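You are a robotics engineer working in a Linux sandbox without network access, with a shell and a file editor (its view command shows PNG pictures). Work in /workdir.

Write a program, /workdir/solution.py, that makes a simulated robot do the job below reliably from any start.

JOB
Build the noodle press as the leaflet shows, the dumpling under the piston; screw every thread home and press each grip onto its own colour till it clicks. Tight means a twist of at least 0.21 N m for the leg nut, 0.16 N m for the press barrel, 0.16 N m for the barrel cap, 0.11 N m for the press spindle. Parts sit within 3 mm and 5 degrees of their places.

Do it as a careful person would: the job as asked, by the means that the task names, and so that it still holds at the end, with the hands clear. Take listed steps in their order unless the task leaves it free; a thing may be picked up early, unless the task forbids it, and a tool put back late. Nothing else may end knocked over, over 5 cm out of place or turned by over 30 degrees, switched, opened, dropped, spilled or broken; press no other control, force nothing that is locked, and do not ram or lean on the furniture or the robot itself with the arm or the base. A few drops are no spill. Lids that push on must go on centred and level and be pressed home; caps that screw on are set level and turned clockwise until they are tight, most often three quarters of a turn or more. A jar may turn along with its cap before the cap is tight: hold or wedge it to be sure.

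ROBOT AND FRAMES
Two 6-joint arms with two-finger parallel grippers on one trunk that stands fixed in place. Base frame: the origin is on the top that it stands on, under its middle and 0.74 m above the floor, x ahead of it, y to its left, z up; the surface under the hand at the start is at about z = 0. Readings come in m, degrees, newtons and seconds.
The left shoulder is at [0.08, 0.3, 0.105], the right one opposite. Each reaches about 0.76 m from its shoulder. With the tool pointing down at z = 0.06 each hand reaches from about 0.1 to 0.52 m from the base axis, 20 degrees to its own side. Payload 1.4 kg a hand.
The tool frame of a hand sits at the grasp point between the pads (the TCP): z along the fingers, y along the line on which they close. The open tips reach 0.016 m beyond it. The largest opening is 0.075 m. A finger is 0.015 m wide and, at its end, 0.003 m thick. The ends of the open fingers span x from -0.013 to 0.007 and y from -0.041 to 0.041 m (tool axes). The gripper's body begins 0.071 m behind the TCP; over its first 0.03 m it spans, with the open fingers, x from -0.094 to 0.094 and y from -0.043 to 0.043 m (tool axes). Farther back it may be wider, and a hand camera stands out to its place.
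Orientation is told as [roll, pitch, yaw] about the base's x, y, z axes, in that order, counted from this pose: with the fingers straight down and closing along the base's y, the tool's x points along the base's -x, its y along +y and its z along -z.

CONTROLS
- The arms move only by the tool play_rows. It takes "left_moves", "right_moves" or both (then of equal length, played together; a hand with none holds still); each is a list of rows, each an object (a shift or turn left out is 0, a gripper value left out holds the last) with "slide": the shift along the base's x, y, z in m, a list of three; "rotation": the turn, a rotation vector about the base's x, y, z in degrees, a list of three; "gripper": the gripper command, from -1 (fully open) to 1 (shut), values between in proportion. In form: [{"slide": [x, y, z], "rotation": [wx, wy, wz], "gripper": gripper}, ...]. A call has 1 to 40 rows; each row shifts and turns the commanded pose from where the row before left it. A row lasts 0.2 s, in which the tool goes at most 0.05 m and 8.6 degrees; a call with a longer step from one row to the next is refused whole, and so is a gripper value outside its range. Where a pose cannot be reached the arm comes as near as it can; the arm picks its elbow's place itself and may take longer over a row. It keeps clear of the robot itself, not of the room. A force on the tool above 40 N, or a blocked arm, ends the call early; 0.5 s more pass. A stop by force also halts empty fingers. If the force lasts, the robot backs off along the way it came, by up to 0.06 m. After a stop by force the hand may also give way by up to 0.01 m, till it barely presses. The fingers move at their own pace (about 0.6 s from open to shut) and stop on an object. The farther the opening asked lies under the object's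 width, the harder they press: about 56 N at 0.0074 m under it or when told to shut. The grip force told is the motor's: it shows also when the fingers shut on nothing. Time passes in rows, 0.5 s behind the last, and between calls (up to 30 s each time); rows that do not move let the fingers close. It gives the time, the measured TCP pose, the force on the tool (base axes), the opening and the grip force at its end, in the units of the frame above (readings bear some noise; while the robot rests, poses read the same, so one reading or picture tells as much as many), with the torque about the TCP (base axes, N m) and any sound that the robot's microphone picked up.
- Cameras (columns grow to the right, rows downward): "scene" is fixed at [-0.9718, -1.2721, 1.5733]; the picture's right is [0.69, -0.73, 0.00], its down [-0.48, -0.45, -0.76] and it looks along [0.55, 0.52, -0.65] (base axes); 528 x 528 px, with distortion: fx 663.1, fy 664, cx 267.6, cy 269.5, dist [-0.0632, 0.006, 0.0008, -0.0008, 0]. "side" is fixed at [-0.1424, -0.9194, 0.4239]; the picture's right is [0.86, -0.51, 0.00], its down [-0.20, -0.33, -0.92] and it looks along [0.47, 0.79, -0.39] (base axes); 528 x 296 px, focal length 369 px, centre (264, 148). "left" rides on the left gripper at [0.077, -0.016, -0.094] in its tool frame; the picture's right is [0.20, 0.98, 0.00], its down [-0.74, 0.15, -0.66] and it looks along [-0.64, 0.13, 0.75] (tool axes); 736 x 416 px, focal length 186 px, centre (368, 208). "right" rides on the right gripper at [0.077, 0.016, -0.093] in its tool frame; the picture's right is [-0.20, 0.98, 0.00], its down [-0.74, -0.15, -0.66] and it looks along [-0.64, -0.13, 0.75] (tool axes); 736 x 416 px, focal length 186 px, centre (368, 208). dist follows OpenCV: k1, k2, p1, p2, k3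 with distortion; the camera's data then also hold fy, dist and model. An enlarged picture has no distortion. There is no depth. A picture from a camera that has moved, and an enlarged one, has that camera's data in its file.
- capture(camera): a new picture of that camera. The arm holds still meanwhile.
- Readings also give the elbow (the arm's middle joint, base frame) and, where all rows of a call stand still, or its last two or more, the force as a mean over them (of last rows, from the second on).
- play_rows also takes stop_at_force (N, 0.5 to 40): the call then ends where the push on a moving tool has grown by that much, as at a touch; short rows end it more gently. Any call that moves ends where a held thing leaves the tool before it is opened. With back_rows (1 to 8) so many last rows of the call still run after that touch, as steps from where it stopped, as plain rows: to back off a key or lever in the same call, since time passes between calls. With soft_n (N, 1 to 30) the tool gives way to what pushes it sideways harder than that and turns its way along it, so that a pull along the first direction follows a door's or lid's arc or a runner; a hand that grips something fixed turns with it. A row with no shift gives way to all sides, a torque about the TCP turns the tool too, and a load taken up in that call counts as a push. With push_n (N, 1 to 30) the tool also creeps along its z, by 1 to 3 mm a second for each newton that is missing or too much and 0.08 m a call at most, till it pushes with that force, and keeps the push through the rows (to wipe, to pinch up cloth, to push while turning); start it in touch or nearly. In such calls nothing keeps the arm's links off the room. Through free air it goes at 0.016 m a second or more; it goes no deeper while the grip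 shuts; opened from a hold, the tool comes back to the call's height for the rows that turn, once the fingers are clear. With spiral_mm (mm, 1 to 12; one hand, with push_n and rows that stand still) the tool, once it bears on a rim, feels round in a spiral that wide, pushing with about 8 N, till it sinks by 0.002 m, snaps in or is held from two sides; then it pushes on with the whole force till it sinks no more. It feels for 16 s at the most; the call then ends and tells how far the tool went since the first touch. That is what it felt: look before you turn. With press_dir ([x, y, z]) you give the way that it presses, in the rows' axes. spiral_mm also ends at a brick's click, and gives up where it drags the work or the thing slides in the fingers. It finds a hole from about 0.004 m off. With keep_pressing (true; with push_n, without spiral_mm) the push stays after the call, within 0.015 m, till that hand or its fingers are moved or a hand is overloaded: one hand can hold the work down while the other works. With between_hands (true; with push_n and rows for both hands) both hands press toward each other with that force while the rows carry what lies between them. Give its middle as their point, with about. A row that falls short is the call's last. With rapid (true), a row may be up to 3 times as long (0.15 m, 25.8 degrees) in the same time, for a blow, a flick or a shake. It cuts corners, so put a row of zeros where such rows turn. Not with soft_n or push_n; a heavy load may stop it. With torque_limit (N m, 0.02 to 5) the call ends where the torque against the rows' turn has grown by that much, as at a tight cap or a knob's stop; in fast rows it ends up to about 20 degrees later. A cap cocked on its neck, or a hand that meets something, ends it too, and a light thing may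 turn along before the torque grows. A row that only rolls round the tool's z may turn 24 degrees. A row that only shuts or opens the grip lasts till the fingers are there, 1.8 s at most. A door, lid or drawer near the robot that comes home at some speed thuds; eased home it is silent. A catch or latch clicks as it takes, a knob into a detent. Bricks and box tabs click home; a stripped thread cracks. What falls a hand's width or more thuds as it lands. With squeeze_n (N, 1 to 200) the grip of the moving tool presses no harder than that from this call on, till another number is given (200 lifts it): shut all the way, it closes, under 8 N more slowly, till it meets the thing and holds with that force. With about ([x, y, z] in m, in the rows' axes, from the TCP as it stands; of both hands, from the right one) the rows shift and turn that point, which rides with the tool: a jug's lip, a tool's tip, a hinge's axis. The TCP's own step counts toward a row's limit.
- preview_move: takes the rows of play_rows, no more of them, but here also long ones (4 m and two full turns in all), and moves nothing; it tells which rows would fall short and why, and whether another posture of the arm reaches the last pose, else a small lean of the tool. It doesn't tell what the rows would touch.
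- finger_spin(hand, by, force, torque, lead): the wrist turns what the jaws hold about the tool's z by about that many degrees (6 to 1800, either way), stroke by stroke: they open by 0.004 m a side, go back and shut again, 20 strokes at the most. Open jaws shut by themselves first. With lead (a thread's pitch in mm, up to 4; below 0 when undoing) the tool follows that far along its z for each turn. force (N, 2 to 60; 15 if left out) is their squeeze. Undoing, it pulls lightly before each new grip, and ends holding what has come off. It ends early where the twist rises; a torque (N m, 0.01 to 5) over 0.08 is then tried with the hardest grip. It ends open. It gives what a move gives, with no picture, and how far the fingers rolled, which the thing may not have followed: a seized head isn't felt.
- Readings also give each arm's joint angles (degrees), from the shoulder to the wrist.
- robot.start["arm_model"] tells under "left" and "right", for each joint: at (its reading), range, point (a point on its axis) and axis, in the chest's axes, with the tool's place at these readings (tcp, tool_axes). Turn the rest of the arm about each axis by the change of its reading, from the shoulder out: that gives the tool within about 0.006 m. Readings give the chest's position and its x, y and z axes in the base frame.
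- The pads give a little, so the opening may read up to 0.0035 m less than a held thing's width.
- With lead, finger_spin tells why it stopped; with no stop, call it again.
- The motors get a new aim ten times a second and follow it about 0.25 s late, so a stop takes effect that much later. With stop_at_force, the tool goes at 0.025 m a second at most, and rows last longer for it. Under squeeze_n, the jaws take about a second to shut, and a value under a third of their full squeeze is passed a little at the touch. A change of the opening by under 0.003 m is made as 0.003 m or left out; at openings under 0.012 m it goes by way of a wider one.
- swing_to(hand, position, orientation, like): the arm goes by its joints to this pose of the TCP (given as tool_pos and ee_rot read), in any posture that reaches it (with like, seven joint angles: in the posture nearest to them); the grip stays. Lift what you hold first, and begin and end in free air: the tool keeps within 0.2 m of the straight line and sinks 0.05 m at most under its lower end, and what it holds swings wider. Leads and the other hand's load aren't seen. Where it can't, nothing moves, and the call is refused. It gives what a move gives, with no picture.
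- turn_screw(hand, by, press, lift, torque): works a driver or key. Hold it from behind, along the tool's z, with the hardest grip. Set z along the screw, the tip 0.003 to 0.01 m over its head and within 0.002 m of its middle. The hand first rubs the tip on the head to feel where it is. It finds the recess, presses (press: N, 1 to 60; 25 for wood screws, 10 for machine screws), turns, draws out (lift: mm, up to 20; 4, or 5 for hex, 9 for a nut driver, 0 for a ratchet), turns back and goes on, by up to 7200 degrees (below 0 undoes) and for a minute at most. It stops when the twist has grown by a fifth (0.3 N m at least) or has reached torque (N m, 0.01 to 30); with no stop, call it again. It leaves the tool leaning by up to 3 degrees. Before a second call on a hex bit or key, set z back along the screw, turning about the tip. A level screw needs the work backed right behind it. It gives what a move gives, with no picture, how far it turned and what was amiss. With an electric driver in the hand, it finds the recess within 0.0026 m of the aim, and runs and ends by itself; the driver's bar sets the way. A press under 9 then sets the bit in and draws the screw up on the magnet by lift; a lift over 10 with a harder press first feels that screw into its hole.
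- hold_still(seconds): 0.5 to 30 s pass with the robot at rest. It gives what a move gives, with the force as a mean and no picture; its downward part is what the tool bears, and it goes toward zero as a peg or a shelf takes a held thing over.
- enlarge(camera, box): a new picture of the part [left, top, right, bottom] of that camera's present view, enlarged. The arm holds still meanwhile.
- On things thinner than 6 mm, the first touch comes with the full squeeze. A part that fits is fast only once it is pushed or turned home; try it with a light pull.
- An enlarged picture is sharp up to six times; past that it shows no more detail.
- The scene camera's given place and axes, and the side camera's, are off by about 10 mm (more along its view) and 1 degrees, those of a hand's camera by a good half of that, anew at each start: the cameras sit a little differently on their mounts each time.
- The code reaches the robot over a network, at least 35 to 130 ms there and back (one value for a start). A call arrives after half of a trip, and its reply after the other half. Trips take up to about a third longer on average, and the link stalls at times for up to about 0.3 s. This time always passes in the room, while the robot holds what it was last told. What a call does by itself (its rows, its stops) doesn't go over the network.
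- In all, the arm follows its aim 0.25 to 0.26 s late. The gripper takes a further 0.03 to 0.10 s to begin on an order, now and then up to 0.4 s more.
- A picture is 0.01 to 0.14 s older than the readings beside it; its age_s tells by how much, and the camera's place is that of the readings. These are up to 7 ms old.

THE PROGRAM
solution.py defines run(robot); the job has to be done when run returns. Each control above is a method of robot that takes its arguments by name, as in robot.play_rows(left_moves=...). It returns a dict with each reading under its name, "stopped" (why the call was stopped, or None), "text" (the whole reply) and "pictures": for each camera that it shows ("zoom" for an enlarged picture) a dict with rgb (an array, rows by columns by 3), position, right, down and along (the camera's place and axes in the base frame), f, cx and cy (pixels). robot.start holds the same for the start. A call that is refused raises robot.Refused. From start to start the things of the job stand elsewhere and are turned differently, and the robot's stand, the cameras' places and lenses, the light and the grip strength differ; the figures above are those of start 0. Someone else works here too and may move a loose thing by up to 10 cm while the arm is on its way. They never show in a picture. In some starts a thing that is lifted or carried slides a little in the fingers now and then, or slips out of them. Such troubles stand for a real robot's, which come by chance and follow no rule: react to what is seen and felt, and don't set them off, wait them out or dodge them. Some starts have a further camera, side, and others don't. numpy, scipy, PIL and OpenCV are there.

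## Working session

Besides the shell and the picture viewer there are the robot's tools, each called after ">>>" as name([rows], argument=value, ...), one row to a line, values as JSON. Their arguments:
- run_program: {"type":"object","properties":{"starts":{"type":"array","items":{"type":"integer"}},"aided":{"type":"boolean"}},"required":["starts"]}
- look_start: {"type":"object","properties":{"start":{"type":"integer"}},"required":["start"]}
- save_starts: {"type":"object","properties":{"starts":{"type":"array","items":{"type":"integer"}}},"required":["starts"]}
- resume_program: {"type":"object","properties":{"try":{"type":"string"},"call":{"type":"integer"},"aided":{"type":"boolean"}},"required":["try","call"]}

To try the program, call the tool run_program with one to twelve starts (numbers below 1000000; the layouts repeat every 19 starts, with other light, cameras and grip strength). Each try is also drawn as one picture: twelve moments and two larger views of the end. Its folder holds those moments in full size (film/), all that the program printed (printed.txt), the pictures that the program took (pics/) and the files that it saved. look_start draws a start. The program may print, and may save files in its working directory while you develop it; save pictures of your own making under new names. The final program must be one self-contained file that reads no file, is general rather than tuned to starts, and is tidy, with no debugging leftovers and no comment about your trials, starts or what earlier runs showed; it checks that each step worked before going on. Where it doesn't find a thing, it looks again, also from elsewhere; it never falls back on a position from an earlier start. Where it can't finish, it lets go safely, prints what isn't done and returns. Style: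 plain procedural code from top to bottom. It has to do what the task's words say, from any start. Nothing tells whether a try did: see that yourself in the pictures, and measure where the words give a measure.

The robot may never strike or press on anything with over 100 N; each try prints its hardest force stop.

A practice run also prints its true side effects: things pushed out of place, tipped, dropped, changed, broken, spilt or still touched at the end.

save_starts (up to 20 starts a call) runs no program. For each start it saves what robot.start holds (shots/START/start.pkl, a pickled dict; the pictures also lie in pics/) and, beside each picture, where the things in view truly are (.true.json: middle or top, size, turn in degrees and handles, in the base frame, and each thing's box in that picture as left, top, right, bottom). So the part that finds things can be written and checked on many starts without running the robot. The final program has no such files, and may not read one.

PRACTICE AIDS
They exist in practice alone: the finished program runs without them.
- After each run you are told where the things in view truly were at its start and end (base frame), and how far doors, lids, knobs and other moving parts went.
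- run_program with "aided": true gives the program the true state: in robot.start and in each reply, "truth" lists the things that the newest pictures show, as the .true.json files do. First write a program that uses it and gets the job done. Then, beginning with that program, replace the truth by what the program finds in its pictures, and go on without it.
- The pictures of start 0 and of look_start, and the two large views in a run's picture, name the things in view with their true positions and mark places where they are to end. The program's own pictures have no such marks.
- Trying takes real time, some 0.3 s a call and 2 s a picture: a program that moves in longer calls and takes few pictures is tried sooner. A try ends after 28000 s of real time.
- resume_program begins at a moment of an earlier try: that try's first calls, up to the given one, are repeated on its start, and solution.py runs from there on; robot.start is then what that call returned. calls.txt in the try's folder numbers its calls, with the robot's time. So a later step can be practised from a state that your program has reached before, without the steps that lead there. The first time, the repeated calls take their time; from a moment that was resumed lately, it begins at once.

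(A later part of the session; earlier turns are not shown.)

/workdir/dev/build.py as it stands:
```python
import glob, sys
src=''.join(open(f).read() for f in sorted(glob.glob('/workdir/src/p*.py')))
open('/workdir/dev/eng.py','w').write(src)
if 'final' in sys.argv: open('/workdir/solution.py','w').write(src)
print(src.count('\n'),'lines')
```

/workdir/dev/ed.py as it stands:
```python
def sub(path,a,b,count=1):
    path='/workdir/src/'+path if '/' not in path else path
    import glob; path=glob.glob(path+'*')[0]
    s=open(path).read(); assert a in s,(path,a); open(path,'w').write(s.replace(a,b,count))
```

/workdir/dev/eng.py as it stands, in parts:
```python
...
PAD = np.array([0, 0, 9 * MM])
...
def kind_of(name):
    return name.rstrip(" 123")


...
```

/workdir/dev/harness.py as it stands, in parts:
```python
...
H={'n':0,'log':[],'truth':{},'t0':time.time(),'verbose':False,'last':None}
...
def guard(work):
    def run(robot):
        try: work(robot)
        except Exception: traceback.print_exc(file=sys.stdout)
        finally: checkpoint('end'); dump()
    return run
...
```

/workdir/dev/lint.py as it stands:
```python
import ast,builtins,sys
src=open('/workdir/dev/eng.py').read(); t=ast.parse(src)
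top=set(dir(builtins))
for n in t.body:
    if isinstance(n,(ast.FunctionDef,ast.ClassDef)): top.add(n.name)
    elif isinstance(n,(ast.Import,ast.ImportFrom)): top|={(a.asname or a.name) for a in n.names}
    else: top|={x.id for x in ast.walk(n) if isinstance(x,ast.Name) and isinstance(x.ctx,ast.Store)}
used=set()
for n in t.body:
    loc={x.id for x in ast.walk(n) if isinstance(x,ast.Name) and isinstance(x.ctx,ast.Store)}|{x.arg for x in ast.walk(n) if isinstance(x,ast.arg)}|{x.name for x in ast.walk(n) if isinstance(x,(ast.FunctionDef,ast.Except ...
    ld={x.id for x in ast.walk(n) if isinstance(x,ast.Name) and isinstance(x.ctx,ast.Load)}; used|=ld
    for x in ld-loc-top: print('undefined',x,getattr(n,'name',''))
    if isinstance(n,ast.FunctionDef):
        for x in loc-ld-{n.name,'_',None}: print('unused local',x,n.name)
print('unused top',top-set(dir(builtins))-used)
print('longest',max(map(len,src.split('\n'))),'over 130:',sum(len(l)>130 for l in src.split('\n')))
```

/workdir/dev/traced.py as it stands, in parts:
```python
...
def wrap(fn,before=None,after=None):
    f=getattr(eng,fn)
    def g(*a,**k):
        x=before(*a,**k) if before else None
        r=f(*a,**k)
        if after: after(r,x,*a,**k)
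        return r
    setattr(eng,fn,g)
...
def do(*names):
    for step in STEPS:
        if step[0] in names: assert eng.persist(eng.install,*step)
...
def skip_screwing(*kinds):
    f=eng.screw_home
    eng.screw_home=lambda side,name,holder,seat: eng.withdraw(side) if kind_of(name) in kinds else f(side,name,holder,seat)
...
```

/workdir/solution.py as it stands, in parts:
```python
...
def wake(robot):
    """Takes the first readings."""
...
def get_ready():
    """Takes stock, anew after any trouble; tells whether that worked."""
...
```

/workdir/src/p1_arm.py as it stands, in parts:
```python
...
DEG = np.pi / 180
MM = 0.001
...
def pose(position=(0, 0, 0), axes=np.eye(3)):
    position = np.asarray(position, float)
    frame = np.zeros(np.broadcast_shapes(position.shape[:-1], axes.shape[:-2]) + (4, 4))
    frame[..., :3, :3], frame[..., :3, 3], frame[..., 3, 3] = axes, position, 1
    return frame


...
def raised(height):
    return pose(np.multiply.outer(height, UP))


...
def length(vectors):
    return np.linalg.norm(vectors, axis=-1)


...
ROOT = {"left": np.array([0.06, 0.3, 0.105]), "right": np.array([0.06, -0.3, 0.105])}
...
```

```bash
cd /workdir; PYTHONPATH=dev:$PYTHONPATH python - <<'E'
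from ed import sub
sub('p4','shifts.append((0.8, slid, pose(PAD)','shifts.append((0.65 if kind_of(name) == "leg" else 0.8, slid, pose(PAD)')
sub('p8','''    aside, dip = min(3.5, 0.5 * abs(radius)) * MM, (min(2.2, abs(radius) * tilt * DEG) + firmness - 1) * MM
''','''    aside, dip = min(3.5, 0.5 * abs(radius)) * MM, min(2.2, abs(radius) * tilt * DEG) * MM
    if kind_of(name) in ("leg", "nut"):
        # An arm that is stretched out stops farther short of its aim.
        dip += 1.5 * (firmness - 1) * MM + 0.012 * max(length((mouth[:3, 3] - ROOT[side])[:2]) - 0.26, 0)
''')
sub('p8','mouth @ raised(-5 * MM)]), 0.3 / firmness','mouth @ raised(-max(5 * MM, dip + 2.5 * MM))]), 0.3 / firmness')
E
python dev/build.py; cat src/pa_job.py; cat dev/traced.py; cat dev/full.py
```

```text
2903 lines


# ---------------------------------------------------------------- the job

STEPS = (  # the leaflet's order: each part, what it goes on, and its seat's height there in mm
    ("dish", "base", 14), ("leg 1", "base", 14), ("leg 2", "base", 14), ("leg 3", "base", 14), ("plate", "base", 84.4),
    ("nut 1", "leg 1", 80.4), ("nut 2", "leg 2", 80.4), ("nut 3", "leg 3", 80.4), ("die", "plate", 10),
    ("barrel", "plate", 10), ("dumpling", "barrel", 3), ("piston", "barrel", 39), ("cap", "barrel", 68),
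    ("spindle", "cap", 6), ("red grip", "spindle", 61.3), ("green grip", "spindle", 61.3))
PINCH_GAP = 0.06
PINCHED = 0.0364
TOPPLING = {"cap": (57, 52), "nut": (25, 1)}  # to be stood up these are let go aslant: by so many degrees, so many mm high
HANDY = 1.7
ATTEMPTS = 12


def seats_of(name, height):
    """The poses in its holder's frame at which the part is in place."""
    if "grip" in name:
        return pose([PIN_X[name.split()[0]] * MM, 0, height * MM]) @ likenesses(name)
    if "leg" not in name:
        return raised(height * MM) @ likenesses("nut" if name in ("spindle", "dumpling") else name)
    sockets = spin(2, LEG_ANGLES) @ pose([0.08, 0, height * MM])
    taken = [belief["value"][other][:2, 3] for other in rig["done"] if "leg" in other]
    return np.concatenate([socket @ likenesses(name) for socket in sockets
                           if all(length(socket[:2, 3] - place) > 0.03 for place in taken)])


def seat_under(name, holder, seats):
    """The seat on which the part sits, or in whose thread; None if it is elsewhere."""
    offsets = inverse(where(holder) @ seats) @ where(name)
    best = np.argmin(length(offsets[:, :3, 3]) + 0.01 * np.abs(heading(offsets)))
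    centred = length(offsets[best, :2, 3]) < (4 if name in ("dish", "dumpling") else 2.5) * MM
    if kind_of(name) in THREADS:
        highest = ENTRIES[kind_of(name)][0] + (2.5 if name == "spindle" else 0.5)
    else:
        highest = 10 if "grip" in name else 2.5
    entered = offsets[best, 2, 3] < highest * MM
    return seats[best] if centred and entered and lean(offsets[best]) < 5 * DEG else None


def goals_of(name, holder, seats):
    """Where the hand has to take the part, from how far above it comes, and how far it then has to turn it."""
    mouth, release = ENTRIES[kind_of(name)][:2]
    sweep = {"nut": 30, "barrel": 60, "cap": 60, "spindle": 30}.get(kind_of(name), 0) * DEG
    return where(holder) @ seats @ raised(release * MM), (mouth - release + 12) * MM, sweep


def plan_from(name, frame, goals):
    """The plan to take the part to the goals, if it lay at this pose."""
    value, parent = belief["value"][name], belief["parent"][name]
    belief["value"][name], belief["parent"][name] = frame, None
    plan = plan_move(name, *goals)
    belief["value"][name], belief["parent"][name] = value, parent
    return plan


def handy_rests(name, goals, limit):
    """Poses on the table, each with those that look the same, from which the part can be taken handily to the goals."""
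    places = free_places(name, [nearest_arm(middle_of(name)), nearest_arm(where("base")[:3, 3])])
    fallen = lean(where(name) @ likenesses(name)).min() > 25 * DEG
    tips = [tip for tip in TIPS[kind_of(name)] if tip == 0 or fallen and tip * DEG < max(100 * DEG, lean(where(name)) + 0.3)]
    tips = tips or TIPS[kind_of(name)]
    for number, place in enumerate(places[:80:2]):
        rests = [frame for tip, frame in resting_poses(name, True) if tip == tips[number % len(tips)]]
        rest = rests[chance.integers(len(rests))]
        onward = plan_from(name, pose(place) @ rest, goals)
        if onward and onward["placing"] < min(limit, HANDY + 0.1 * number) and onward["cost"] < 2 * HANDY + 0.1 * number:
            leans = (0, -9, 9) if lean(rest) > 45 * DEG and name != "spindle" else (0,)
            frames = [pose(place) @ on_table(name, pose(axes=rest[:3, :3]) @ spin(0, one * DEG)) for one in leans]
            if kind_of(name) in TOPPLING and lean(where(name)) > 60 * DEG > lean(rest):
                slant, height = TOPPLING[kind_of(name)]
                ways = pose(place + height * MM * UP) @ spin(2, np.arange(0, 360, 30) * DEG)
                frames = ways @ on_table(name, spin(0, slant * DEG))
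            yield np.concatenate([frame @ likenesses(name) for frame in frames])


def plan_shift(name, goals, limit, depth=2):
    """A plan, with its poses, to set the part down where it can be taken on to the goals, if need be by more shifts."""
    plans, beyond_reach = [], []
    for _, frames in zip(range(10), handy_rests(name, goals, limit)):
        plan = plan_move(name, frames, 0.02)
        if plan and plan["cost"] < 2 * HANDY:
            return plan, frames
        plans += [(plan, frames)] if plan else []
        beyond_reach.append(frames)
    if depth and beyond_reach and not plans:
        return plan_shift(name, (np.concatenate(beyond_reach[:3]), 0.02), np.inf, depth - 1)
    return min(plans, key=lambda one: one[0]["cost"], default=(None, None))


def bring(name, holder, seats):
    """Gets the part into a hand and over one of its seats; tells the arm and that seat."""
    plan = plan_move(name, *goals_of(name, holder, seats))
    for shifts in range(4):
        if plan and plan["cost"] + plan["placing"] < (3 + shifts) * HANDY and plan["placing"] < (1 + shifts / 2) * HANDY:
            break
        shift, frames = plan_shift(name, goals_of(name, holder, seats), plan["placing"] - 0.7 if plan else np.inf)
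        if shift:
            take(name, shift)
            set_down(shift["side"], name, frames)
        elif plan:
            break
        elif look_from_elsewhere(nearest_arm(middle_of(name)), name) < SEEN:
            lose(name)
            raise Trouble("it is no longer where it was")
        else:
            rescue = plan_rescue(name)
            take(name, rescue)
            put_aside(rescue["side"], name)
        plan = plan_move(name, *goals_of(name, holder, seats))
    if plan is None:
        raise Trouble("no grasp was found")
    take(name, plan)
    if name == "dumpling" and lean(belief["value"][name]) < np.pi / 2:
        turn_round(name)
    for _ in range(3):
        in_hand = belief["value"][name]
        seat = seats[hover(plan["side"], name, *goals_of(name, holder, seats))]
        look_at_fit(plan["side"], name, holder, seat)
        if length(twist_of(inverse(in_hand) @ belief["value"][name])[3:]) < 8 * DEG:
            break
    return plan["side"], seat


def come_to_pinch(name):
    """Brings a level hand before a grip, to have one finger over it and the other under the bar; tells the arm and grasp."""
    ways = spin(2, np.arange(0, 360, 7.5) * DEG)[:, None] @ spin(0, np.array([90, -90]) * DEG)
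    grasps = (raised(10 * MM) @ ways @ pose(-PAD / 2)).reshape(-1, 4, 4)
    paths = pick_poses(name, where(name) @ grasps)[:3]
    costs = np.array([path_cost(side, paths) + crowding(side, paths, PINCH_GAP) for side in SIDES])
    costs += rig["unrest"] * chance.random(costs.shape)
    for arm, way in zip(*np.unravel_index(np.argsort(costs, axis=None)[:20], costs.shape)):
        side = SIDES[arm]
        if costs[arm, way] < np.inf and permitted(side, paths[::-1, way], PINCH_GAP):
            park(OTHER[side])
            set_gap(side, PINCH_GAP, squeeze_n=200)
            if travel(side, joints_for(side, paths[2, way])):
                return side, grasps[way]
    raise Trouble("the hand can't get at it")


def press_home(name):
    """Squeezes a grip down its pin till it clicks, and with that hold makes sure that the spindle is still tight."""
    side, grasp = come_to_pinch(name)
    grips = [other for other in parts if belief["parent"][other] == "spindle"]
    for back in (0.03, 0.0):
        if max(inspect(side, "spindle", *grips)) < SEEN:
            confirm(side, name)
            raise Trouble("it does not show well")
        slide_to(side, drawn_back(where(name) @ grasp, back), 0.3)
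        settle(side, drawn_back(where(name) @ grasp, back), 1 * MM + back / 30)
    set_gap(side, 0)
    if abs(arms[side]["gap"] - PINCHED) < 3 * MM:
        tighten(side, "spindle", 8 * NIP, 0.33)
    set_gap(side, PINCH_GAP)
    doubt(name, spread(0.1, 3, 0.5, 0))
    draw_back(side)
    confirm(side, name)
    if not rig["clicked"]:
        raise Trouble("it did not click")


def lowest_release(side, name, frame):
    """The lowest tool pose over the dumpling's place at which the opening fingers stay clear of the barrel."""
    tools = tool_for(name, frame @ raised(np.arange(52, 64, 0.5) * MM))
    free = clearance(side, joints_for(side, tools), release_gap(name, arms[side]["held width"])) > 1.5 * MM
    return tools[np.argmax(np.r_[free[:-1], True])]


def put_in(name, holder, seats):
    """Takes the part as far into its place as the hand can, and lets go; tells the arm."""
    rig["clicked"] = False
    side, seat = bring(name, holder, seats)
    if "grip" in name and wrong_way_round(side, holder):
        raise Trouble("the pins stand the other way round")
    if not enter(side, name, holder, seat):
        raise Trouble("it did not go in")
    if name == "dumpling":
        settle(side, lowest_release(side, name, where(holder) @ seat))
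    let_go(side, name, holder)
    doubt("base", spread(0.4, 0, 0, 0.2))
    fall = miss_of(name, where(holder) @ seat)[2] / MM - ENTRIES[kind_of(name)][1]
    doubt(name, spread(3, max(1.5, 0.7 * fall), 2, 2))
    note_coaxial(name, holder, seat)
    if name == "dumpling":
        believe(name, seat, spread(2, 0.5, 0.5, 1), holder)
    if kind_of(name) not in THREADS:
        draw_back(side)
    if name != "dumpling":
        confirm(side, name)
    return side


def lies_askew(side, name, holder):
    """Looks down the barrel whether the dumpling has tumbled or has landed off the middle."""
    matches = inspect(side, holder, name, around=corners_of(name))[1], look_from_elsewhere(side, name)
    return max(matches) < 0.75 or length(belief["value"][name][:2, 3]) > 2.6 * MM


def keep_off(name, holder, seats):
    """While a part is missing, keeps the hands high over the table and away from where it may stand on the press."""
    model, missing = shape_of(name), name not in parts
    middles = apply(where(holder) @ seats @ raised(ENTRIES[kind_of(name)][1] * MM), model["middle"])
    rig["unseen"] = [np.r_[middle, model["radius"]] for middle in np.unique(middles.round(2), axis=0) if missing]
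    rig["floor"] = 0.1 * missing


def find_press():
    """Looks where the press stands, which a hand may have dragged; what is built is still where it was put."""
    for name, seated in rig["done"].items():
        turned_on = spin(2, heading(inverse(seated) @ belief["value"][name]))
        add_part(name, seated @ turned_on, spread(0.4, 0.4, 0.4, 2), belief["parent"][name])
    for slack in (1.5, 4, 8):
        doubt("base", spread(slack, 0, 0, 0.7 * slack))
        side = fresh_view(nearest_arm(middle_of("base")), "base")
        if side and spot_press(side) > 0.65:
            return


def find(name, holder, seats):
    """Looks for a part that is not where it was: where it may have dropped back or in, then all over the table."""
    last = rig["last seen"].get(name, where("base"))[:3, 3]
    seat = seats[np.argmin(length((where(holder) @ seats)[:, :3, 3] - last))]
    guesses = [(holder, seat @ raised(ENTRIES[kind_of(name)][1] * MM * (kind_of(name) in THREADS)))]
    reach, views = 0.1 + 0.12 * rig["unrest"], round(2 + 5 * rig["unrest"])
    for parent, frame in guesses + [rig["last rest"][name]] if name in rig["last rest"] else ():
        if name not in parts and length(((where(parent) @ frame)[:3, 3] - last)[:2]) < reach:
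            add_part(name, frame, np.clip(4 * rig["unrest"] - 1, 1, 6) * spread(2, 1, 1.5, 3), parent)
            if look_from_elsewhere(nearest_arm(last), name) < SEEN + 0.15:
                del parts[name]
    if name in parts:
        return
    if not explore([name], last * [1, 1, 0], reach, views, fallen=True) and not comb(name, last * [1, 1, 0], 3):
        if name != "dumpling" or length((last - middle_of(holder))[:2]) > 0.03:
            raise Trouble("it was not found")
        add_part(name, seat, spread(2, 0.5, 0.5, 1), holder)
        return
    side = fresh_view(nearest_arm(middle_of(name)), name)
    match = inspect(side, name)[0] if side else 1.0
    if (inspect(side, name)[0] if side and wrong_way_round(side, name) else match) < SEEN + 0.1:
        del parts[name]
        raise Trouble("what was taken for it is something else")


def recover():
    """Frees both hands after a step that went wrong; a part that is stuck is left where it is."""
    for side in SIDES:
        if arms[side].get("calibrated"):
            spot_press(side)
        for name in held_by(side):
            shows_in_hand(side, name, inspect(side, name)[0])
            if arms[side]["knocks"] > 1:
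                lose(name)
        withdraw(side)
        for name in held_by(side):
            put_aside(side, name)


def install(name, holder, seats):
    """Does one step of the leaflet."""
    side = nearest_arm(middle_of("base"))
    if seat_under(name, holder, seats) is None:
        side = put_in(name, holder, seats)
    seat = seat_under(name, holder, seats)
    if seat is None:
        raise Trouble("it does not sit in its place")
    attach(name, holder)
    if kind_of(name) in THREADS:
        screw_home(side, name, holder, seat)
    if "grip" in name:
        press_home(name)
    if name == "dumpling":
        rig["askew"] = lies_askew(side, name, holder)
    rig["done"][name] = belief["value"][name]


def remove(name, holder, seats):
    """Takes the barrel or the dumpling off the press, if it is still there, and sets it down on the table."""
    seat = seat_under(name, holder, seats)
    if name == "barrel" and seat is not None:
        put_aside(screw_off(name, holder, seat), name)
    elif length((middle_of(name) - where("base")[:3, 3])[:2]) < 0.03:
        attach(name, holder)
        shift, frames = plan_shift(name, goals_of(name, holder, seats), np.inf)
        plan = shift or plan_rescue(name)
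        take(name, plan)
        if shift:
            set_down(plan["side"], name, frames)
        else:
            put_aside(plan["side"], name)


def persist(work, name, holder, height):
    """Does some work on a part and its seat, trying again after any trouble; tells whether it is done."""
    for attempt in range(ATTEMPTS):
        rig["unrest"] = 0.4 * attempt
        try:
            if attempt:
                recover()
            seats = seats_of(name, height)
            keep_off(name, holder, seats)
            if attempt:
                find_press()
            if name not in parts:
                find(name, holder, seats)
            elif attempt and belief["parent"][name] == holder:
                doubt(name, spread(1, 1, 1, 2))
                look_from_elsewhere(nearest_arm(middle_of("base")), name)
            keep_off(name, holder, seats)
            work(name, holder, seats)
            return True
        except Exception as trouble:
            print(f"{name}: {trouble}")
    return False


def empty_barrel():
    """Takes the barrel off, as no finger reaches down in it, and the dumpling out; tells whether that worked."""
    print("dumpling: it has landed askew")
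    del rig["done"]["barrel"], rig["done"]["dumpling"]
    rig["unscrewed"] = 0.0
    add_part("dumpling", raised(3 * MM), spread(2, 0.5, 0.5, 1), "die")
    return persist(remove, "barrel", "plate", 10) and persist(remove, "dumpling", "die", 3)


def build(redos):
    """Does the steps that are left, in their order."""
    for name, holder, height in STEPS:
        if name not in rig["done"] and not persist(install, name, holder, height) and "grip" not in name:
            return
        if name == "dumpling" and rig["askew"] and redos:
            build(redos - 1 if empty_barrel() else 0)
            return


def leave():
    """Sets down what is still held and takes both hands away from the press."""
    for _ in range(3):
        try:
            recover()
            if all([park(side) for side in SIDES]):
                return
        except Exception as trouble:
            print(f"leaving: {trouble}")


def get_ready():
    """Takes stock, anew after any trouble; tells whether that worked."""
    for attempt in range(6):
        try:
            if attempt:
                recover()
            else:
                lift_hands()
            take_stock()
            return True
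        except Exception as trouble:
            print(f"looking round: {trouble}")
    return False


def run(robot):
    wake(robot)
    if get_ready():
        build(redos=8)
    leave()
    missing = [name for name, _, _ in STEPS if name not in rig["done"]]
    print("Not done: " + ", ".join(missing) if missing else "The press is built.")
from harness import *
import builtins
def near_truth(name):
    if name not in parts: return []
    return [(t[0][:2],t[1],t[2],t[3][0]) for t in truth_of(kind_of(name).split()[0] if 'grip' in name else kind_of(name)) if length(t[0]-middle_of(name))<.035][:1]
def wrap(fn,before=None,after=None):
    f=getattr(eng,fn)
    def g(*a,**k):
        x=before(*a,**k) if before else None
        r=f(*a,**k)
        if after: after(r,x,*a,**k)
        return r
    setattr(eng,fn,g)
def now(): return '[%d t%.0f]'%(H['n'],H['last']['t'])
def F(side): r=H['last']; return 'F%s T%.2f g%.1f'%(np.round(r[side+'_wrist_force']).astype(int),r[side+'_ft_torque'][2],r[side+'_finger_gap']/MM)
def rel(name,holder,seat): return mmdeg(miss_of(name,where(holder)@seat)).round(1)[:5] if name in parts else None
wrap('take',lambda name,plan: print(now(),'take',name,plan['side'],'cost %.2f placing %.2f tilt %.0f'%(plan['cost'],plan['placing'],lean(plan['grasp']@DOWNWARD)/DEG),where(name)[:3,3].round(3)))
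wrap('set_down',lambda side,name,frames: print(now(),'set down',name))
wrap('look_at_fit',lambda side,name,holder,seat: rel(name,holder,seat),lambda r,x,side,name,holder,seat: print('  ',now(),'fit',x,rel(name,holder,seat),F(side),near_truth(name)))
wrap('enter',None,lambda r,x,side,name,holder,seat: print('  ',now(),'entered' if r else 'NOT ENTERED',rel(name,holder,seat),F(side)))
wrap('wind',None,lambda r,x,side,name,angle,pace,*a,**o: print('  ',now(),'wind %.0f/%.0f tilt %.0f z%.1f'%(r[0]/DEG,angle/DEG,lean(where(side)@DOWNWARD)/DEG,where(name)[2,3]/MM),F(side),near_truth(name)))
wrap('height_in_thread',None,lambda r,x,side,name,holder,seat: print('  ',now(),'height %.1f'%(r/MM)))
wrap('find',lambda name,*a: print(now(),'find',name),lambda r,x,name,*a: print(now(),'found',name,where(name)[:3,3].round(3),'lean %.0f'%(lean(where(name))/DEG),near_truth(name)))
def _done(r,x,work,name,holder,height):
    print(now(),'DONE' if r else 'FAILED',name,'REMOVED' if work is eng.remove else '',near_truth(name)); checkpoint(name)
wrap('persist',None,_done)
def do(*names):
    for step in STEPS:
        if step[0] in names: assert eng.persist(eng.install,*step)
_ins=eng.inspect
def _inspect(side,*names,**k):
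    r=_ins(side,*names,**k)
    if names[-1]=='dumpling' and len(names)==2 and belief['parent']['dumpling']=='barrel': print('  ',now(),'dumpling match %.2f'%r[1],(belief['value']['dumpling'][:3,3]/MM).round(1))
    return r
eng.inspect=_inspect
def _askew(r,x,*a):
    t={t['name']:t for t in H['truth']}; d=[v for k,v in t.items() if 'dumpling' in k]; b=[v for k,v in t.items() if k=='press barrel']
    print(now(),'ASKEW' if r else 'lies true',(belief['value']['dumpling'][:2,3]/MM).round(1),'truth',(np.subtract(d[0]['centre'],b[0]['centre'])/MM).round(1) if d and b else None,d[0]['tilt'] if d else None)
wrap('lies_askew',None,_askew)
wrap('lower',None,lambda r,x,side,name,frame: print('  ',now(),'lowered',mmdeg(miss_of(name,frame)).round(1)[:5],F(side),near_truth(name)))
def _stock(r,x):
    compare(H['truth']) if H['truth'] else None; checkpoint('stock')
wrap('take_stock',None,_stock)
_fl=eng.fit_loosely
def _loose(name,picture,dev,*a):
    r=_fl(name,picture,dev,*a)
    if r and abs(dev[0]-.0025)<1e-6: print('  ',now(),'way round',name,'%.2f'%r['match'])
    return r
eng.fit_loosely=_loose
_tk=eng.track
def _track(name,picture):
    v=belief['value'][name]; r=_tk(name,picture)
    if belief['parent'][name] in SIDES:
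        d=twist_of(inverse(v)@belief['value'][name])
        if length(d[3:5])>5*DEG or length(d[:3])>4*MM: print('  ',now(),'SLID',name,'%.2f'%r,mmdeg(d).round(1))
    return r
eng.track=_track
def whole(robot):
    H['last']=robot.start; H['truth']=robot.start.get('truth',[]); H['show']=1
    eng.run(robot)

wrap('look_from_elsewhere',None,lambda r,x,side,name: print('  ',now(),'looked from elsewhere',name,'%.2f'%r,near_truth(name)))

_lr=eng.likely_rests
def _likely(name,picture,spots):
    g=_lr(name,picture,spots)
    st=state(); st['belief']=belief|{'cover':belief['cover'].astype(np.float32)}; st['comb']=(name,spots,H['truth'])
    pickle.dump((st,{'rgb':cv2.imencode('.jpg',picture['rgb'],[cv2.IMWRITE_JPEG_QUALITY,97])[1],'f':picture['f'],'cx':picture['centre'][0]+.5,'cy':picture['centre'][1]+.5},picture['side']),open('c%04d.pkl'%H['n'],'wb'))
    if g[0][0]>.45: print('  ',now(),'comb',['%.2f'%a for a,b in g],g[0][1][:3,3].round(3))
    return g
eng.likely_rests=_likely
def all_truth(name): return [(t[0][:2],t[2],t[3][0]) for t in truth_of(kind_of(name).split()[0] if 'grip' in name else kind_of(name))]
wrap('comb',lambda name,*a: print('  ',now(),'combing; truth',all_truth(name)))
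def stress(names,seed=0,sigma=.05):
    rng=np.random.default_rng(seed); left=set(names); _hover=eng.hover
    def hover(side,name,goals,rise,sweep=0.):
        if name in left and rise!=.02:
            left.discard(name); way=reachable_goals(side,name,goals,rise,sweep)[0]
            for _ in range(20):
                if travel(side,joints_for(side,pose([*rng.normal(size=2)*sigma,rise+rng.uniform(.0,.03)])@tool_for(name,goals[way]))): break
            print(now(),'DROP',name,'at',where(name)[:3,3].round(3),'base',where('base')[:2,3].round(3))
            lose(name); set_gap(side,arms[side]['gap']+.01); raise Trouble('dropped')
        return _hover(side,name,goals,rise,sweep)
    eng.hover=hover

def yaws(): return [t['yaw'] for w in ('press spindle','barrel cap','press barrel','press base') for t in H['truth'] if t['name']==w]
wrap('tighten',lambda side,name,*a: print('  ',now(),'tighten',name,yaws()),lambda r,x,side,name,*a: print('  ',now(),'tightened',r,'twist %.2f'%twist_on(side,name),F(side),yaws()))
wrap('come_to_pinch',None,lambda r,x,name: print('  ',now(),'pinch',name,r[0],yaws(),near_truth(name)))
wrap('wind',None,lambda r,x,side,name,angle,*a,**o: print('  ',now(),'nip %.1f twist %.2f'%(r[0]/DEG,twist_on(side,name)),F(side),yaws()) if name=='spindle' and abs(angle)<4*DEG else 0)

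def _print(*a,**k):
    e=sys.exc_info()[1]
    if e is not None and not isinstance(e,Trouble): traceback.print_exc(file=sys.stdout)
    builtins.print(*a,**k)
eng.print=_print

def stress2(names,seed=0,low=.15,high=.9):
    rng=np.random.default_rng(seed); left=H['left']=set(names); _hover=eng.hover
    def hover(side,name,goals,rise,sweep=0.):
        if name in left and rise!=.02:
            left.discard(name); way=reachable_goals(side,name,goals,rise,sweep)[0]
            corners=next(ways_to(side,joints_for(side,raised(rise)@tool_for(name,goals[way]))))
            path=np.vstack([joint_line(a,b)[1:] for a,b in zip(corners,corners[1:])]); u=rng.uniform(low,high)
            path=path[:max(3,int(u*len(path)))]; rows=rows_through(tell_motors(side,path),.75)
            gap=arms[side]['gap']; rows[-1].update(grip_row(gap+.012)); rows+=[{'slide':[0,0,0]}]*2
            frame=where(name); attach(name,None); lr=rig['last rest'].get(name)
            for k in range(0,len(rows),40): eng.order('play_rows',**{side+'_moves':rows[k:k+40]})
            believe(name,where(side)@inverse(true_chain(side,corners[0])[6])@frame,FIXED); start_afresh(side)
            print(now(),'DROP',name,'u %.2f at'%u,where(name)[:3,3].round(3),'base',where('base')[:2,3].round(3))
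            lose(name); rig['last rest'][name]=lr; set_gap(side,0); raise Trouble('dropped')
        return _hover(side,name,goals,rise,sweep)
    eng.hover=hover
def skip_screwing(*kinds):
    f=eng.screw_home
    eng.screw_home=lambda side,name,holder,seat: eng.withdraw(side) if kind_of(name) in kinds else f(side,name,holder,seat)
wrap('plan_rescue',None,lambda r,x,name: print(now(),'RESCUE',name,r['side'],'%.1f'%r['cost']) or r.update(placing=0))
def go_on():
    f=eng.persist
    eng.persist=lambda w,name,holder,h: f(w,name,holder,h) or kind_of(name) in ('nut','die','dumpling','piston','dish')
def traced_run(robot):
    import contextlib
    with open('trace.txt','w',buffering=1) as f, contextlib.redirect_stdout(f):
        guard(whole)(robot)
    L=open('trace.txt').read().split('\n')
    keep=[l[:130] for l in L if l and not l.startswith((' ','==','[')) and 'dropped' not in l or 'FAILED' in l]
    print('\n'.join(keep[-25:]))
def _hf(side):
    z=[where(side)[2,3]]; f=eng.slide_to
    def s(*a,**k):
        r=f(*a,**k); z.append(where(side)[2,3]); return r
    eng.slide_to=s
    try: r=_holds(side)
    finally: eng.slide_to=f
    print('  ',now(),'pull',r,(np.diff(z)/MM).round(1),F(side),truth_of('press base')); return r
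_holds=eng.holds_fast if hasattr(eng,'holds_fast') else None; eng.holds_fast=_hf
import sys; sys.path.insert(0,'/workdir/dev')
from traced import *
import contextlib
def run(robot):
    eng.ATTEMPTS=6
    with open('trace.txt','w',buffering=1) as f, contextlib.redirect_stdout(f):
        guard(whole)(robot)
    L=open('trace.txt').read().split('\n')
    keep=[l[:130] for l in L if l and not l.startswith((' ','==','[')) or 'FAILED' in l or 'SLID' in l]
    print('\n'.join(keep[-25:]))
```

```bash
cd /workdir; cat > dev/exp_legs2.py <<'E'
import sys; sys.path.insert(0,'/workdir/dev')
from traced import *
import contextlib
def run(robot):
    out=[]; tips=[]
    wrap('tip_in',lambda side,name,mouth,az,f: tips.append(length((mouth[:3,3]-ROOT[side])[:2])))
    def _e(r,x,side,name,*a): out.append('%s r%.2f x%d %s'%(name,tips[-1] if tips else 0,len(tips),'in' if r else 'NOT')); tips.clear()
    wrap('enter',None,_e)
    def work(robot):
        H['last']=robot.start; H['truth']=robot.start.get('truth',[]); H['show']=1
        eng.ATTEMPTS=3; skip_screwing('nut')
        wake(robot); eng.get_ready()
        do('leg 1','leg 2','leg 3','nut 1','nut 2','nut 3')
    with open('trace.txt','w',buffering=1) as f, contextlib.redirect_stdout(f):
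        guard(work)(robot)
    print('; '.join(out))
E
cp dev/exp_legs2.py solution.py
```

```text
(no output)
```

>>> run_program(starts=[213,212,203,211], aided=true)

```text
start 213: the program ran to its end; ended at 415 s after 320 calls; force stops 0; side effects: none; picture: runs/111_start213/film.png
truly, at the start (base frame, m): press base middle [0.341, -0.137, 0.018], turned -85.0 degrees; noodle dish middle [0.337, 0.381, 0.014], turned 35.0 degrees; press leg middle [0.43, -0.305, 0.054], turned -94.0 degrees; press leg middle [0.427, -0.355, 0.054], turned -94.0 degrees; press leg middle [0.424, -0.405, 0.054], turned -94.0 degrees; press top plate middle [0.286, 0.081, 0.009], turned 95.0 degrees; noodle die middle [0.176, -0.429, 0.008], turned -28.0 degrees; rice dumpling middle [0.55, 0.286, 0.018], turned -144.0 degrees; press piston middle [0.167, -0.337, 0.015], turned -21.0 degrees; leg nut middle [0.165, -0.158, 0.007], turned -106.0 degrees; leg nut middle [0.155, -0.544, 0.007], turned 112.0 degrees; leg nut middle [0.244, -0.34, 0.007], turned -13.0 degrees; press barrel middle [0.564, 0.189, 0.039], turned 46.0 degrees; barrel cap middle [0.311, -0.65, 0.014], turned -116.0 degrees; press spindle middle [0.42, -0.465, 0.046], turned -4.0 degrees; red spindle grip middle [0.526, -0.526, 0.011], turned -40.0 degrees
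truly, at the end (base frame, m): press base middle [0.341, -0.137, 0.018], turned -85.0 degrees; noodle dish middle [0.337, 0.381, 0.014], turned 35.0 degrees; press leg middle [0.295, -0.071, 0.062], turned -54.0 degrees; press leg middle [0.308, -0.21, 0.062], turned -115.0 degrees; press leg middle [0.421, -0.13, 0.062], turned -85.0 degrees; press top plate middle [0.286, 0.081, 0.009], turned 95.0 degrees; noodle die middle [0.176, -0.429, 0.008], turned -28.0 degrees; rice dumpling middle [0.55, 0.286, 0.018], turned -144.0 degrees; press piston middle [0.167, -0.337, 0.015], turned -21.0 degrees; leg nut middle [0.421, -0.13, 0.108], turned -77.0 degrees; leg nut middle [0.308, -0.21, 0.108], turned -153.0 degrees; leg nut middle [0.295, -0.071, 0.108], turned 30.0 degrees; press barrel middle [0.564, 0.189, 0.039], turned 46.0 degrees; barrel cap middle [0.311, -0.65, 0.014], turned -116.0 degrees; press spindle middle [0.42, -0.465, 0.046], turned -4.0 degrees; red spindle grip middle [0.526, -0.526, 0.011], turned -40.0 degrees
leg 1 r0.33 x1 in; leg 2 r0.26 x1 in; leg 3 r0.40 x1 in; nut 1 r0.33 x1 in; nut 2 r0.26 x1 in; nut 3 r0.40 x1 in

start 212: the program ran to its end; ended at 363 s after 297 calls; force stops 0; side effects: none; picture: runs/111_start212/film.png
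truly, at the start (base frame, m): press base middle [0.344, -0.236, 0.018], turned -89.0 degrees; noodle dish middle [0.22, 0.23, 0.014], turned 76.0 degrees; press leg middle [0.445, -0.4, 0.054], turned -89.0 degrees; press leg middle [0.446, -0.45, 0.054], turned -89.0 degrees; press leg middle [0.447, -0.5, 0.054], turned -89.0 degrees; press top plate middle [0.247, 0.005, 0.009], turned 31.0 degrees; noodle die middle [0.159, -0.435, 0.008], turned -107.0 degrees; rice dumpling middle [0.468, -0.027, 0.021], turned -27.0 degrees; press piston middle [0.306, -0.444, 0.015], turned 9.0 degrees; leg nut middle [0.148, -0.2, 0.007], turned 99.0 degrees; leg nut middle [0.519, -0.354, 0.007], turned 122.0 degrees; leg nut middle [0.222, -0.563, 0.007], turned 158.0 degrees; press barrel middle [0.462, 0.187, 0.039], turned 35.0 degrees; barrel cap middle [0.479, -0.651, 0.014], turned -177.0 degrees; press spindle middle [0.449, -0.56, 0.046], turned 1.0 degrees; red spindle grip middle [0.636, -0.511, 0.011], turned -79.0 degrees
truly, at the end (base frame, m): press base middle [0.344, -0.236, 0.018], turned -89.0 degrees; noodle dish middle [0.22, 0.23, 0.014], turned 76.0 degrees; press leg middle [0.303, -0.167, 0.062], turned -59.0 degrees; press leg middle [0.424, -0.234, 0.062], turned -89.0 degrees; press leg middle [0.306, -0.306, 0.062], turned -119.0 degrees; press top plate middle [0.247, 0.005, 0.009], turned 31.0 degrees; noodle die middle [0.159, -0.435, 0.008], turned -107.0 degrees; rice dumpling middle [0.468, -0.027, 0.021], turned -27.0 degrees; press piston middle [0.306, -0.444, 0.015], turned 9.0 degrees; leg nut middle [0.303, -0.167, 0.108], turned 19.0 degrees; leg nut middle [0.424, -0.234, 0.108], turned 148.0 degrees; leg nut middle [0.306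, -0.306, 0.108], turned -136.0 degrees; press barrel middle [0.462, 0.187, 0.039], turned 35.0 degrees; barrel cap middle [0.479, -0.651, 0.014], turned -177.0 degrees; press spindle middle [0.449, -0.56, 0.046], turned 1.0 degrees; red spindle grip middle [0.636, -0.511, 0.011], turned -79.0 degrees
leg 1 r0.28 x1 in; leg 2 r0.37 x1 in; leg 3 r0.25 x1 in; nut 1 r0.28 x1 in; nut 2 r0.37 x1 in; nut 3 r0.25 x1 in

start 203: the program ran to its end; ended at 443 s after 353 calls; force stops 0; side effects: none; picture: runs/111_start203/film.png
truly, at the start (base frame, m): press base middle [0.41, 0.203, 0.018], turned 2.0 degrees; noodle dish middle [0.098, 0.457, 0.014], turned -113.0 degrees; press leg middle [0.492, 0.044, 0.054], turned -108.0 degrees; press leg middle [0.476, -0.003, 0.054], turned -108.0 degrees; press leg middle [0.46, -0.051, 0.054], turned -108.0 degrees; press top plate middle [0.345, 0.42, 0.009], turned -90.0 degrees; noodle die middle [0.197, 0.111, 0.008], turned -75.0 degrees; rice dumpling middle [0.315, 0.58, 0.018], turned -165.0 degrees; press piston middle [0.281, -0.081, 0.015], turned -49.0 degrees; leg nut middle [0.461, -0.217, 0.007], turned -82.0 degrees; leg nut middle [0.193, 0.251, 0.007], turned -65.0 degrees; leg nut middle [0.368, 0.0, 0.007], turned -144.0 degrees; press barrel middle [0.5, 0.609, 0.039], turned 149.0 degrees; barrel cap middle [0.193, -0.284, 0.014], turned -89.0 degrees; press spindle middle [0.441, -0.107, 0.046], turned -18.0 degrees; red spindle grip middle [0.275, 0.123, 0.011], turned -4.0 degrees
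truly, at the end (base frame, m): press base middle [0.41, 0.203, 0.018], turned 2.0 degrees; noodle dish middle [0.098, 0.457, 0.014], turned -113.0 degrees; press leg middle [0.407, 0.282, 0.062], turned -88.0 degrees; press leg middle [0.342, 0.16, 0.062], turned -148.0 degrees; press leg middle [0.48, 0.164, 0.062], turned -118.0 degrees; press top plate middle [0.345, 0.42, 0.009], turned -90.0 degrees; noodle die middle [0.197, 0.111, 0.008], turned -75.0 degrees; rice dumpling middle [0.315, 0.58, 0.018], turned -165.0 degrees; press piston middle [0.281, -0.081, 0.015], turned -49.0 degrees; leg nut middle [0.342, 0.16, 0.108], turned 79.0 degrees; leg nut middle [0.407, 0.282, 0.108], turned 3.0 degrees; leg nut middle [0.48, 0.164, 0.108], turned -125.0 degrees; press barrel middle [0.5, 0.609, 0.039], turned 149.0 degrees; barrel cap middle [0.193, -0.284, 0.014], turned -89.0 degrees; press spindle middle [0.441, -0.108, 0.046], turned -19.0 degrees; red spindle grip middle [0.275, 0.123, 0.011], turned -4.0 degrees
leg 1 r0.34 x1 in; leg 2 r0.31 x1 in; leg 3 r0.44 x3 in; nut 1 r0.34 x1 in; nut 2 r0.31 x1 in; nut 3 r0.44 x1 in

start 211: the program ran to its end; ended at 439 s after 359 calls; force stops 0; side effects: none; picture: runs/111_start211/film.png
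truly, at the start (base frame, m): press base middle [0.188, -0.054, 0.018], turned 107.0 degrees; noodle dish middle [0.168, 0.456, 0.014], turned -174.0 degrees; press leg middle [0.411, -0.177, 0.054], turned -81.0 degrees; press leg middle [0.419, -0.226, 0.054], turned -81.0 degrees; press leg middle [0.427, -0.276, 0.054], turned -81.0 degrees; press top plate middle [0.255, 0.209, 0.009], turned 97.0 degrees; noodle die middle [0.441, 0.003, 0.008], turned 168.0 degrees; rice dumpling middle [0.516, 0.412, 0.018], turned 87.0 degrees; press piston middle [0.155, -0.424, 0.015], turned -28.0 degrees; leg nut middle [0.343, -0.241, 0.007], turned -87.0 degrees; leg nut middle [0.164, -0.274, 0.007], turned -24.0 degrees; leg nut middle [0.428, -0.44, 0.007], turned -16.0 degrees; press barrel middle [0.332, 0.402, 0.039], turned 110.0 degrees; barrel cap middle [0.306, -0.463, 0.014], turned -24.0 degrees; press spindle middle [0.437, -0.335, 0.046], turned 9.0 degrees; red spindle grip middle [0.254, -0.279, 0.011], turned 138.0 degrees
truly, at the end (base frame, m): press base middle [0.188, -0.054, 0.018], turned 107.0 degrees; noodle dish middle [0.168, 0.456, 0.014], turned -174.0 degrees; press leg middle [0.247, -0.109, 0.062], turned -43.0 degrees; press leg middle [0.206, 0.024, 0.062], turned -12.0 degrees; press leg middle [0.111, -0.078, 0.062], turned 17.0 degrees; press top plate middle [0.255, 0.209, 0.009], turned 97.0 degrees; noodle die middle [0.441, 0.003, 0.008], turned 168.0 degrees; rice dumpling middle [0.516, 0.412, 0.018], turned 87.0 degrees; press piston middle [0.155, -0.424, 0.015], turned -28.0 degrees; leg nut middle [0.111, -0.078, 0.108], turned -25.0 degrees; leg nut middle [0.247, -0.109, 0.108], turned 142.0 degrees; leg nut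 middle [0.206, 0.024, 0.108], turned 76.0 degrees; press barrel middle [0.332, 0.402, 0.039], turned 110.0 degrees; barrel cap middle [0.306, -0.463, 0.014], turned -24.0 degrees; press spindle middle [0.437, -0.335, 0.046], turned 9.0 degrees; red spindle grip middle [0.254, -0.279, 0.011], turned 138.0 degrees
leg 1 r0.27 x1 in; leg 2 r0.35 x2 in; leg 3 r0.23 x1 in; nut 1 r0.27 x1 in; nut 2 r0.35 x1 in; nut 3 r0.23 x1 in
```

```bash
cd /workdir; python dev/build.py final; python dev/lint.py; cp solution.py dev/sol_112.py; rm -rf dev/src_bak_112; cp -r src dev/src_bak_112; diff dev/sol_108.py solution.py
```

```text
2903 lines
unused top {'run'}
longest 130 over 130: 0
132c132,133
<     return np.stack([swing, shoulder, elbow, pitch - shoulder - elbow, tilt, roll], axis=-1)
---
>     bend = (pitch - shoulder - elbow + 270 * DEG) % (2 * np.pi) - 270 * DEG
>     return np.stack([swing, shoulder, elbow, bend, tilt, roll], axis=-1)
136,137c137,144
<     """How far the nearest joint is from its stop; below zero for what can't be reached."""
<     return np.nan_to_num(np.minimum(joints - JOINT_LOW, JOINT_HIGH - joints).min(axis=-1), nan=-9.0)
---
>     """How far the nearest joint is from its stop; below zero for what can't be reached.
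> 
>     The first joint's axis counts as a stop for the wrist: across it, the arm would be in another posture.
>     """
>     pitches = np.cumsum(joints[..., 1:4], axis=-1)
>     wrist_out = LINKS[1, 0] + np.cos(pitches) @ LINKS[2:5, 0] + np.sin(pitches) @ LINKS[2:5, 2]
>     room = np.minimum(joints - JOINT_LOW, JOINT_HIGH - joints).min(axis=-1)
>     return np.nan_to_num(np.minimum(room, (wrist_out - 0.03) / 0.1), nan=-9.0)
817c824
<         shifts.append((0.8, slid, pose(PAD) @ spin(1, angles) @ pose(-PAD)))
---
>         shifts.append((0.65 if kind_of(name) == "leg" else 0.8, slid, pose(PAD) @ spin(1, angles) @ pose(-PAD)))
1530c1537
<     worth = 1 / (1 + (length(cells - centre) / reach) ** 6)
---
>     worth = (length(cells) > 0.07) / (1 + (length(cells - centre) / reach) ** 6)
2222c2229,2232
<     aside, dip = min(3.5, 0.5 * abs(radius)) * MM, (min(2.2, abs(radius) * tilt * DEG) + firmness - 1) * MM
---
>     aside, dip = min(3.5, 0.5 * abs(radius)) * MM, min(2.2, abs(radius) * tilt * DEG) * MM
>     if kind_of(name) in ("leg", "nut"):
>         # An arm that is stretched out stops farther short of its aim.
>         dip += 1.5 * (firmness - 1) * MM + 0.012 * max(length((mouth[:3, 3] - ROOT[side])[:2]) - 0.26, 0)
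2229c2239
<     move_part(side, name, np.array([*upright, mouth @ raised(-5 * MM)]), 0.3 / firmness, touch=True)
---
>     move_part(side, name, np.array([*upright, mouth @ raised(-max(5 * MM, dip + 2.5 * MM))]), 0.3 / firmness, touch=True)
```

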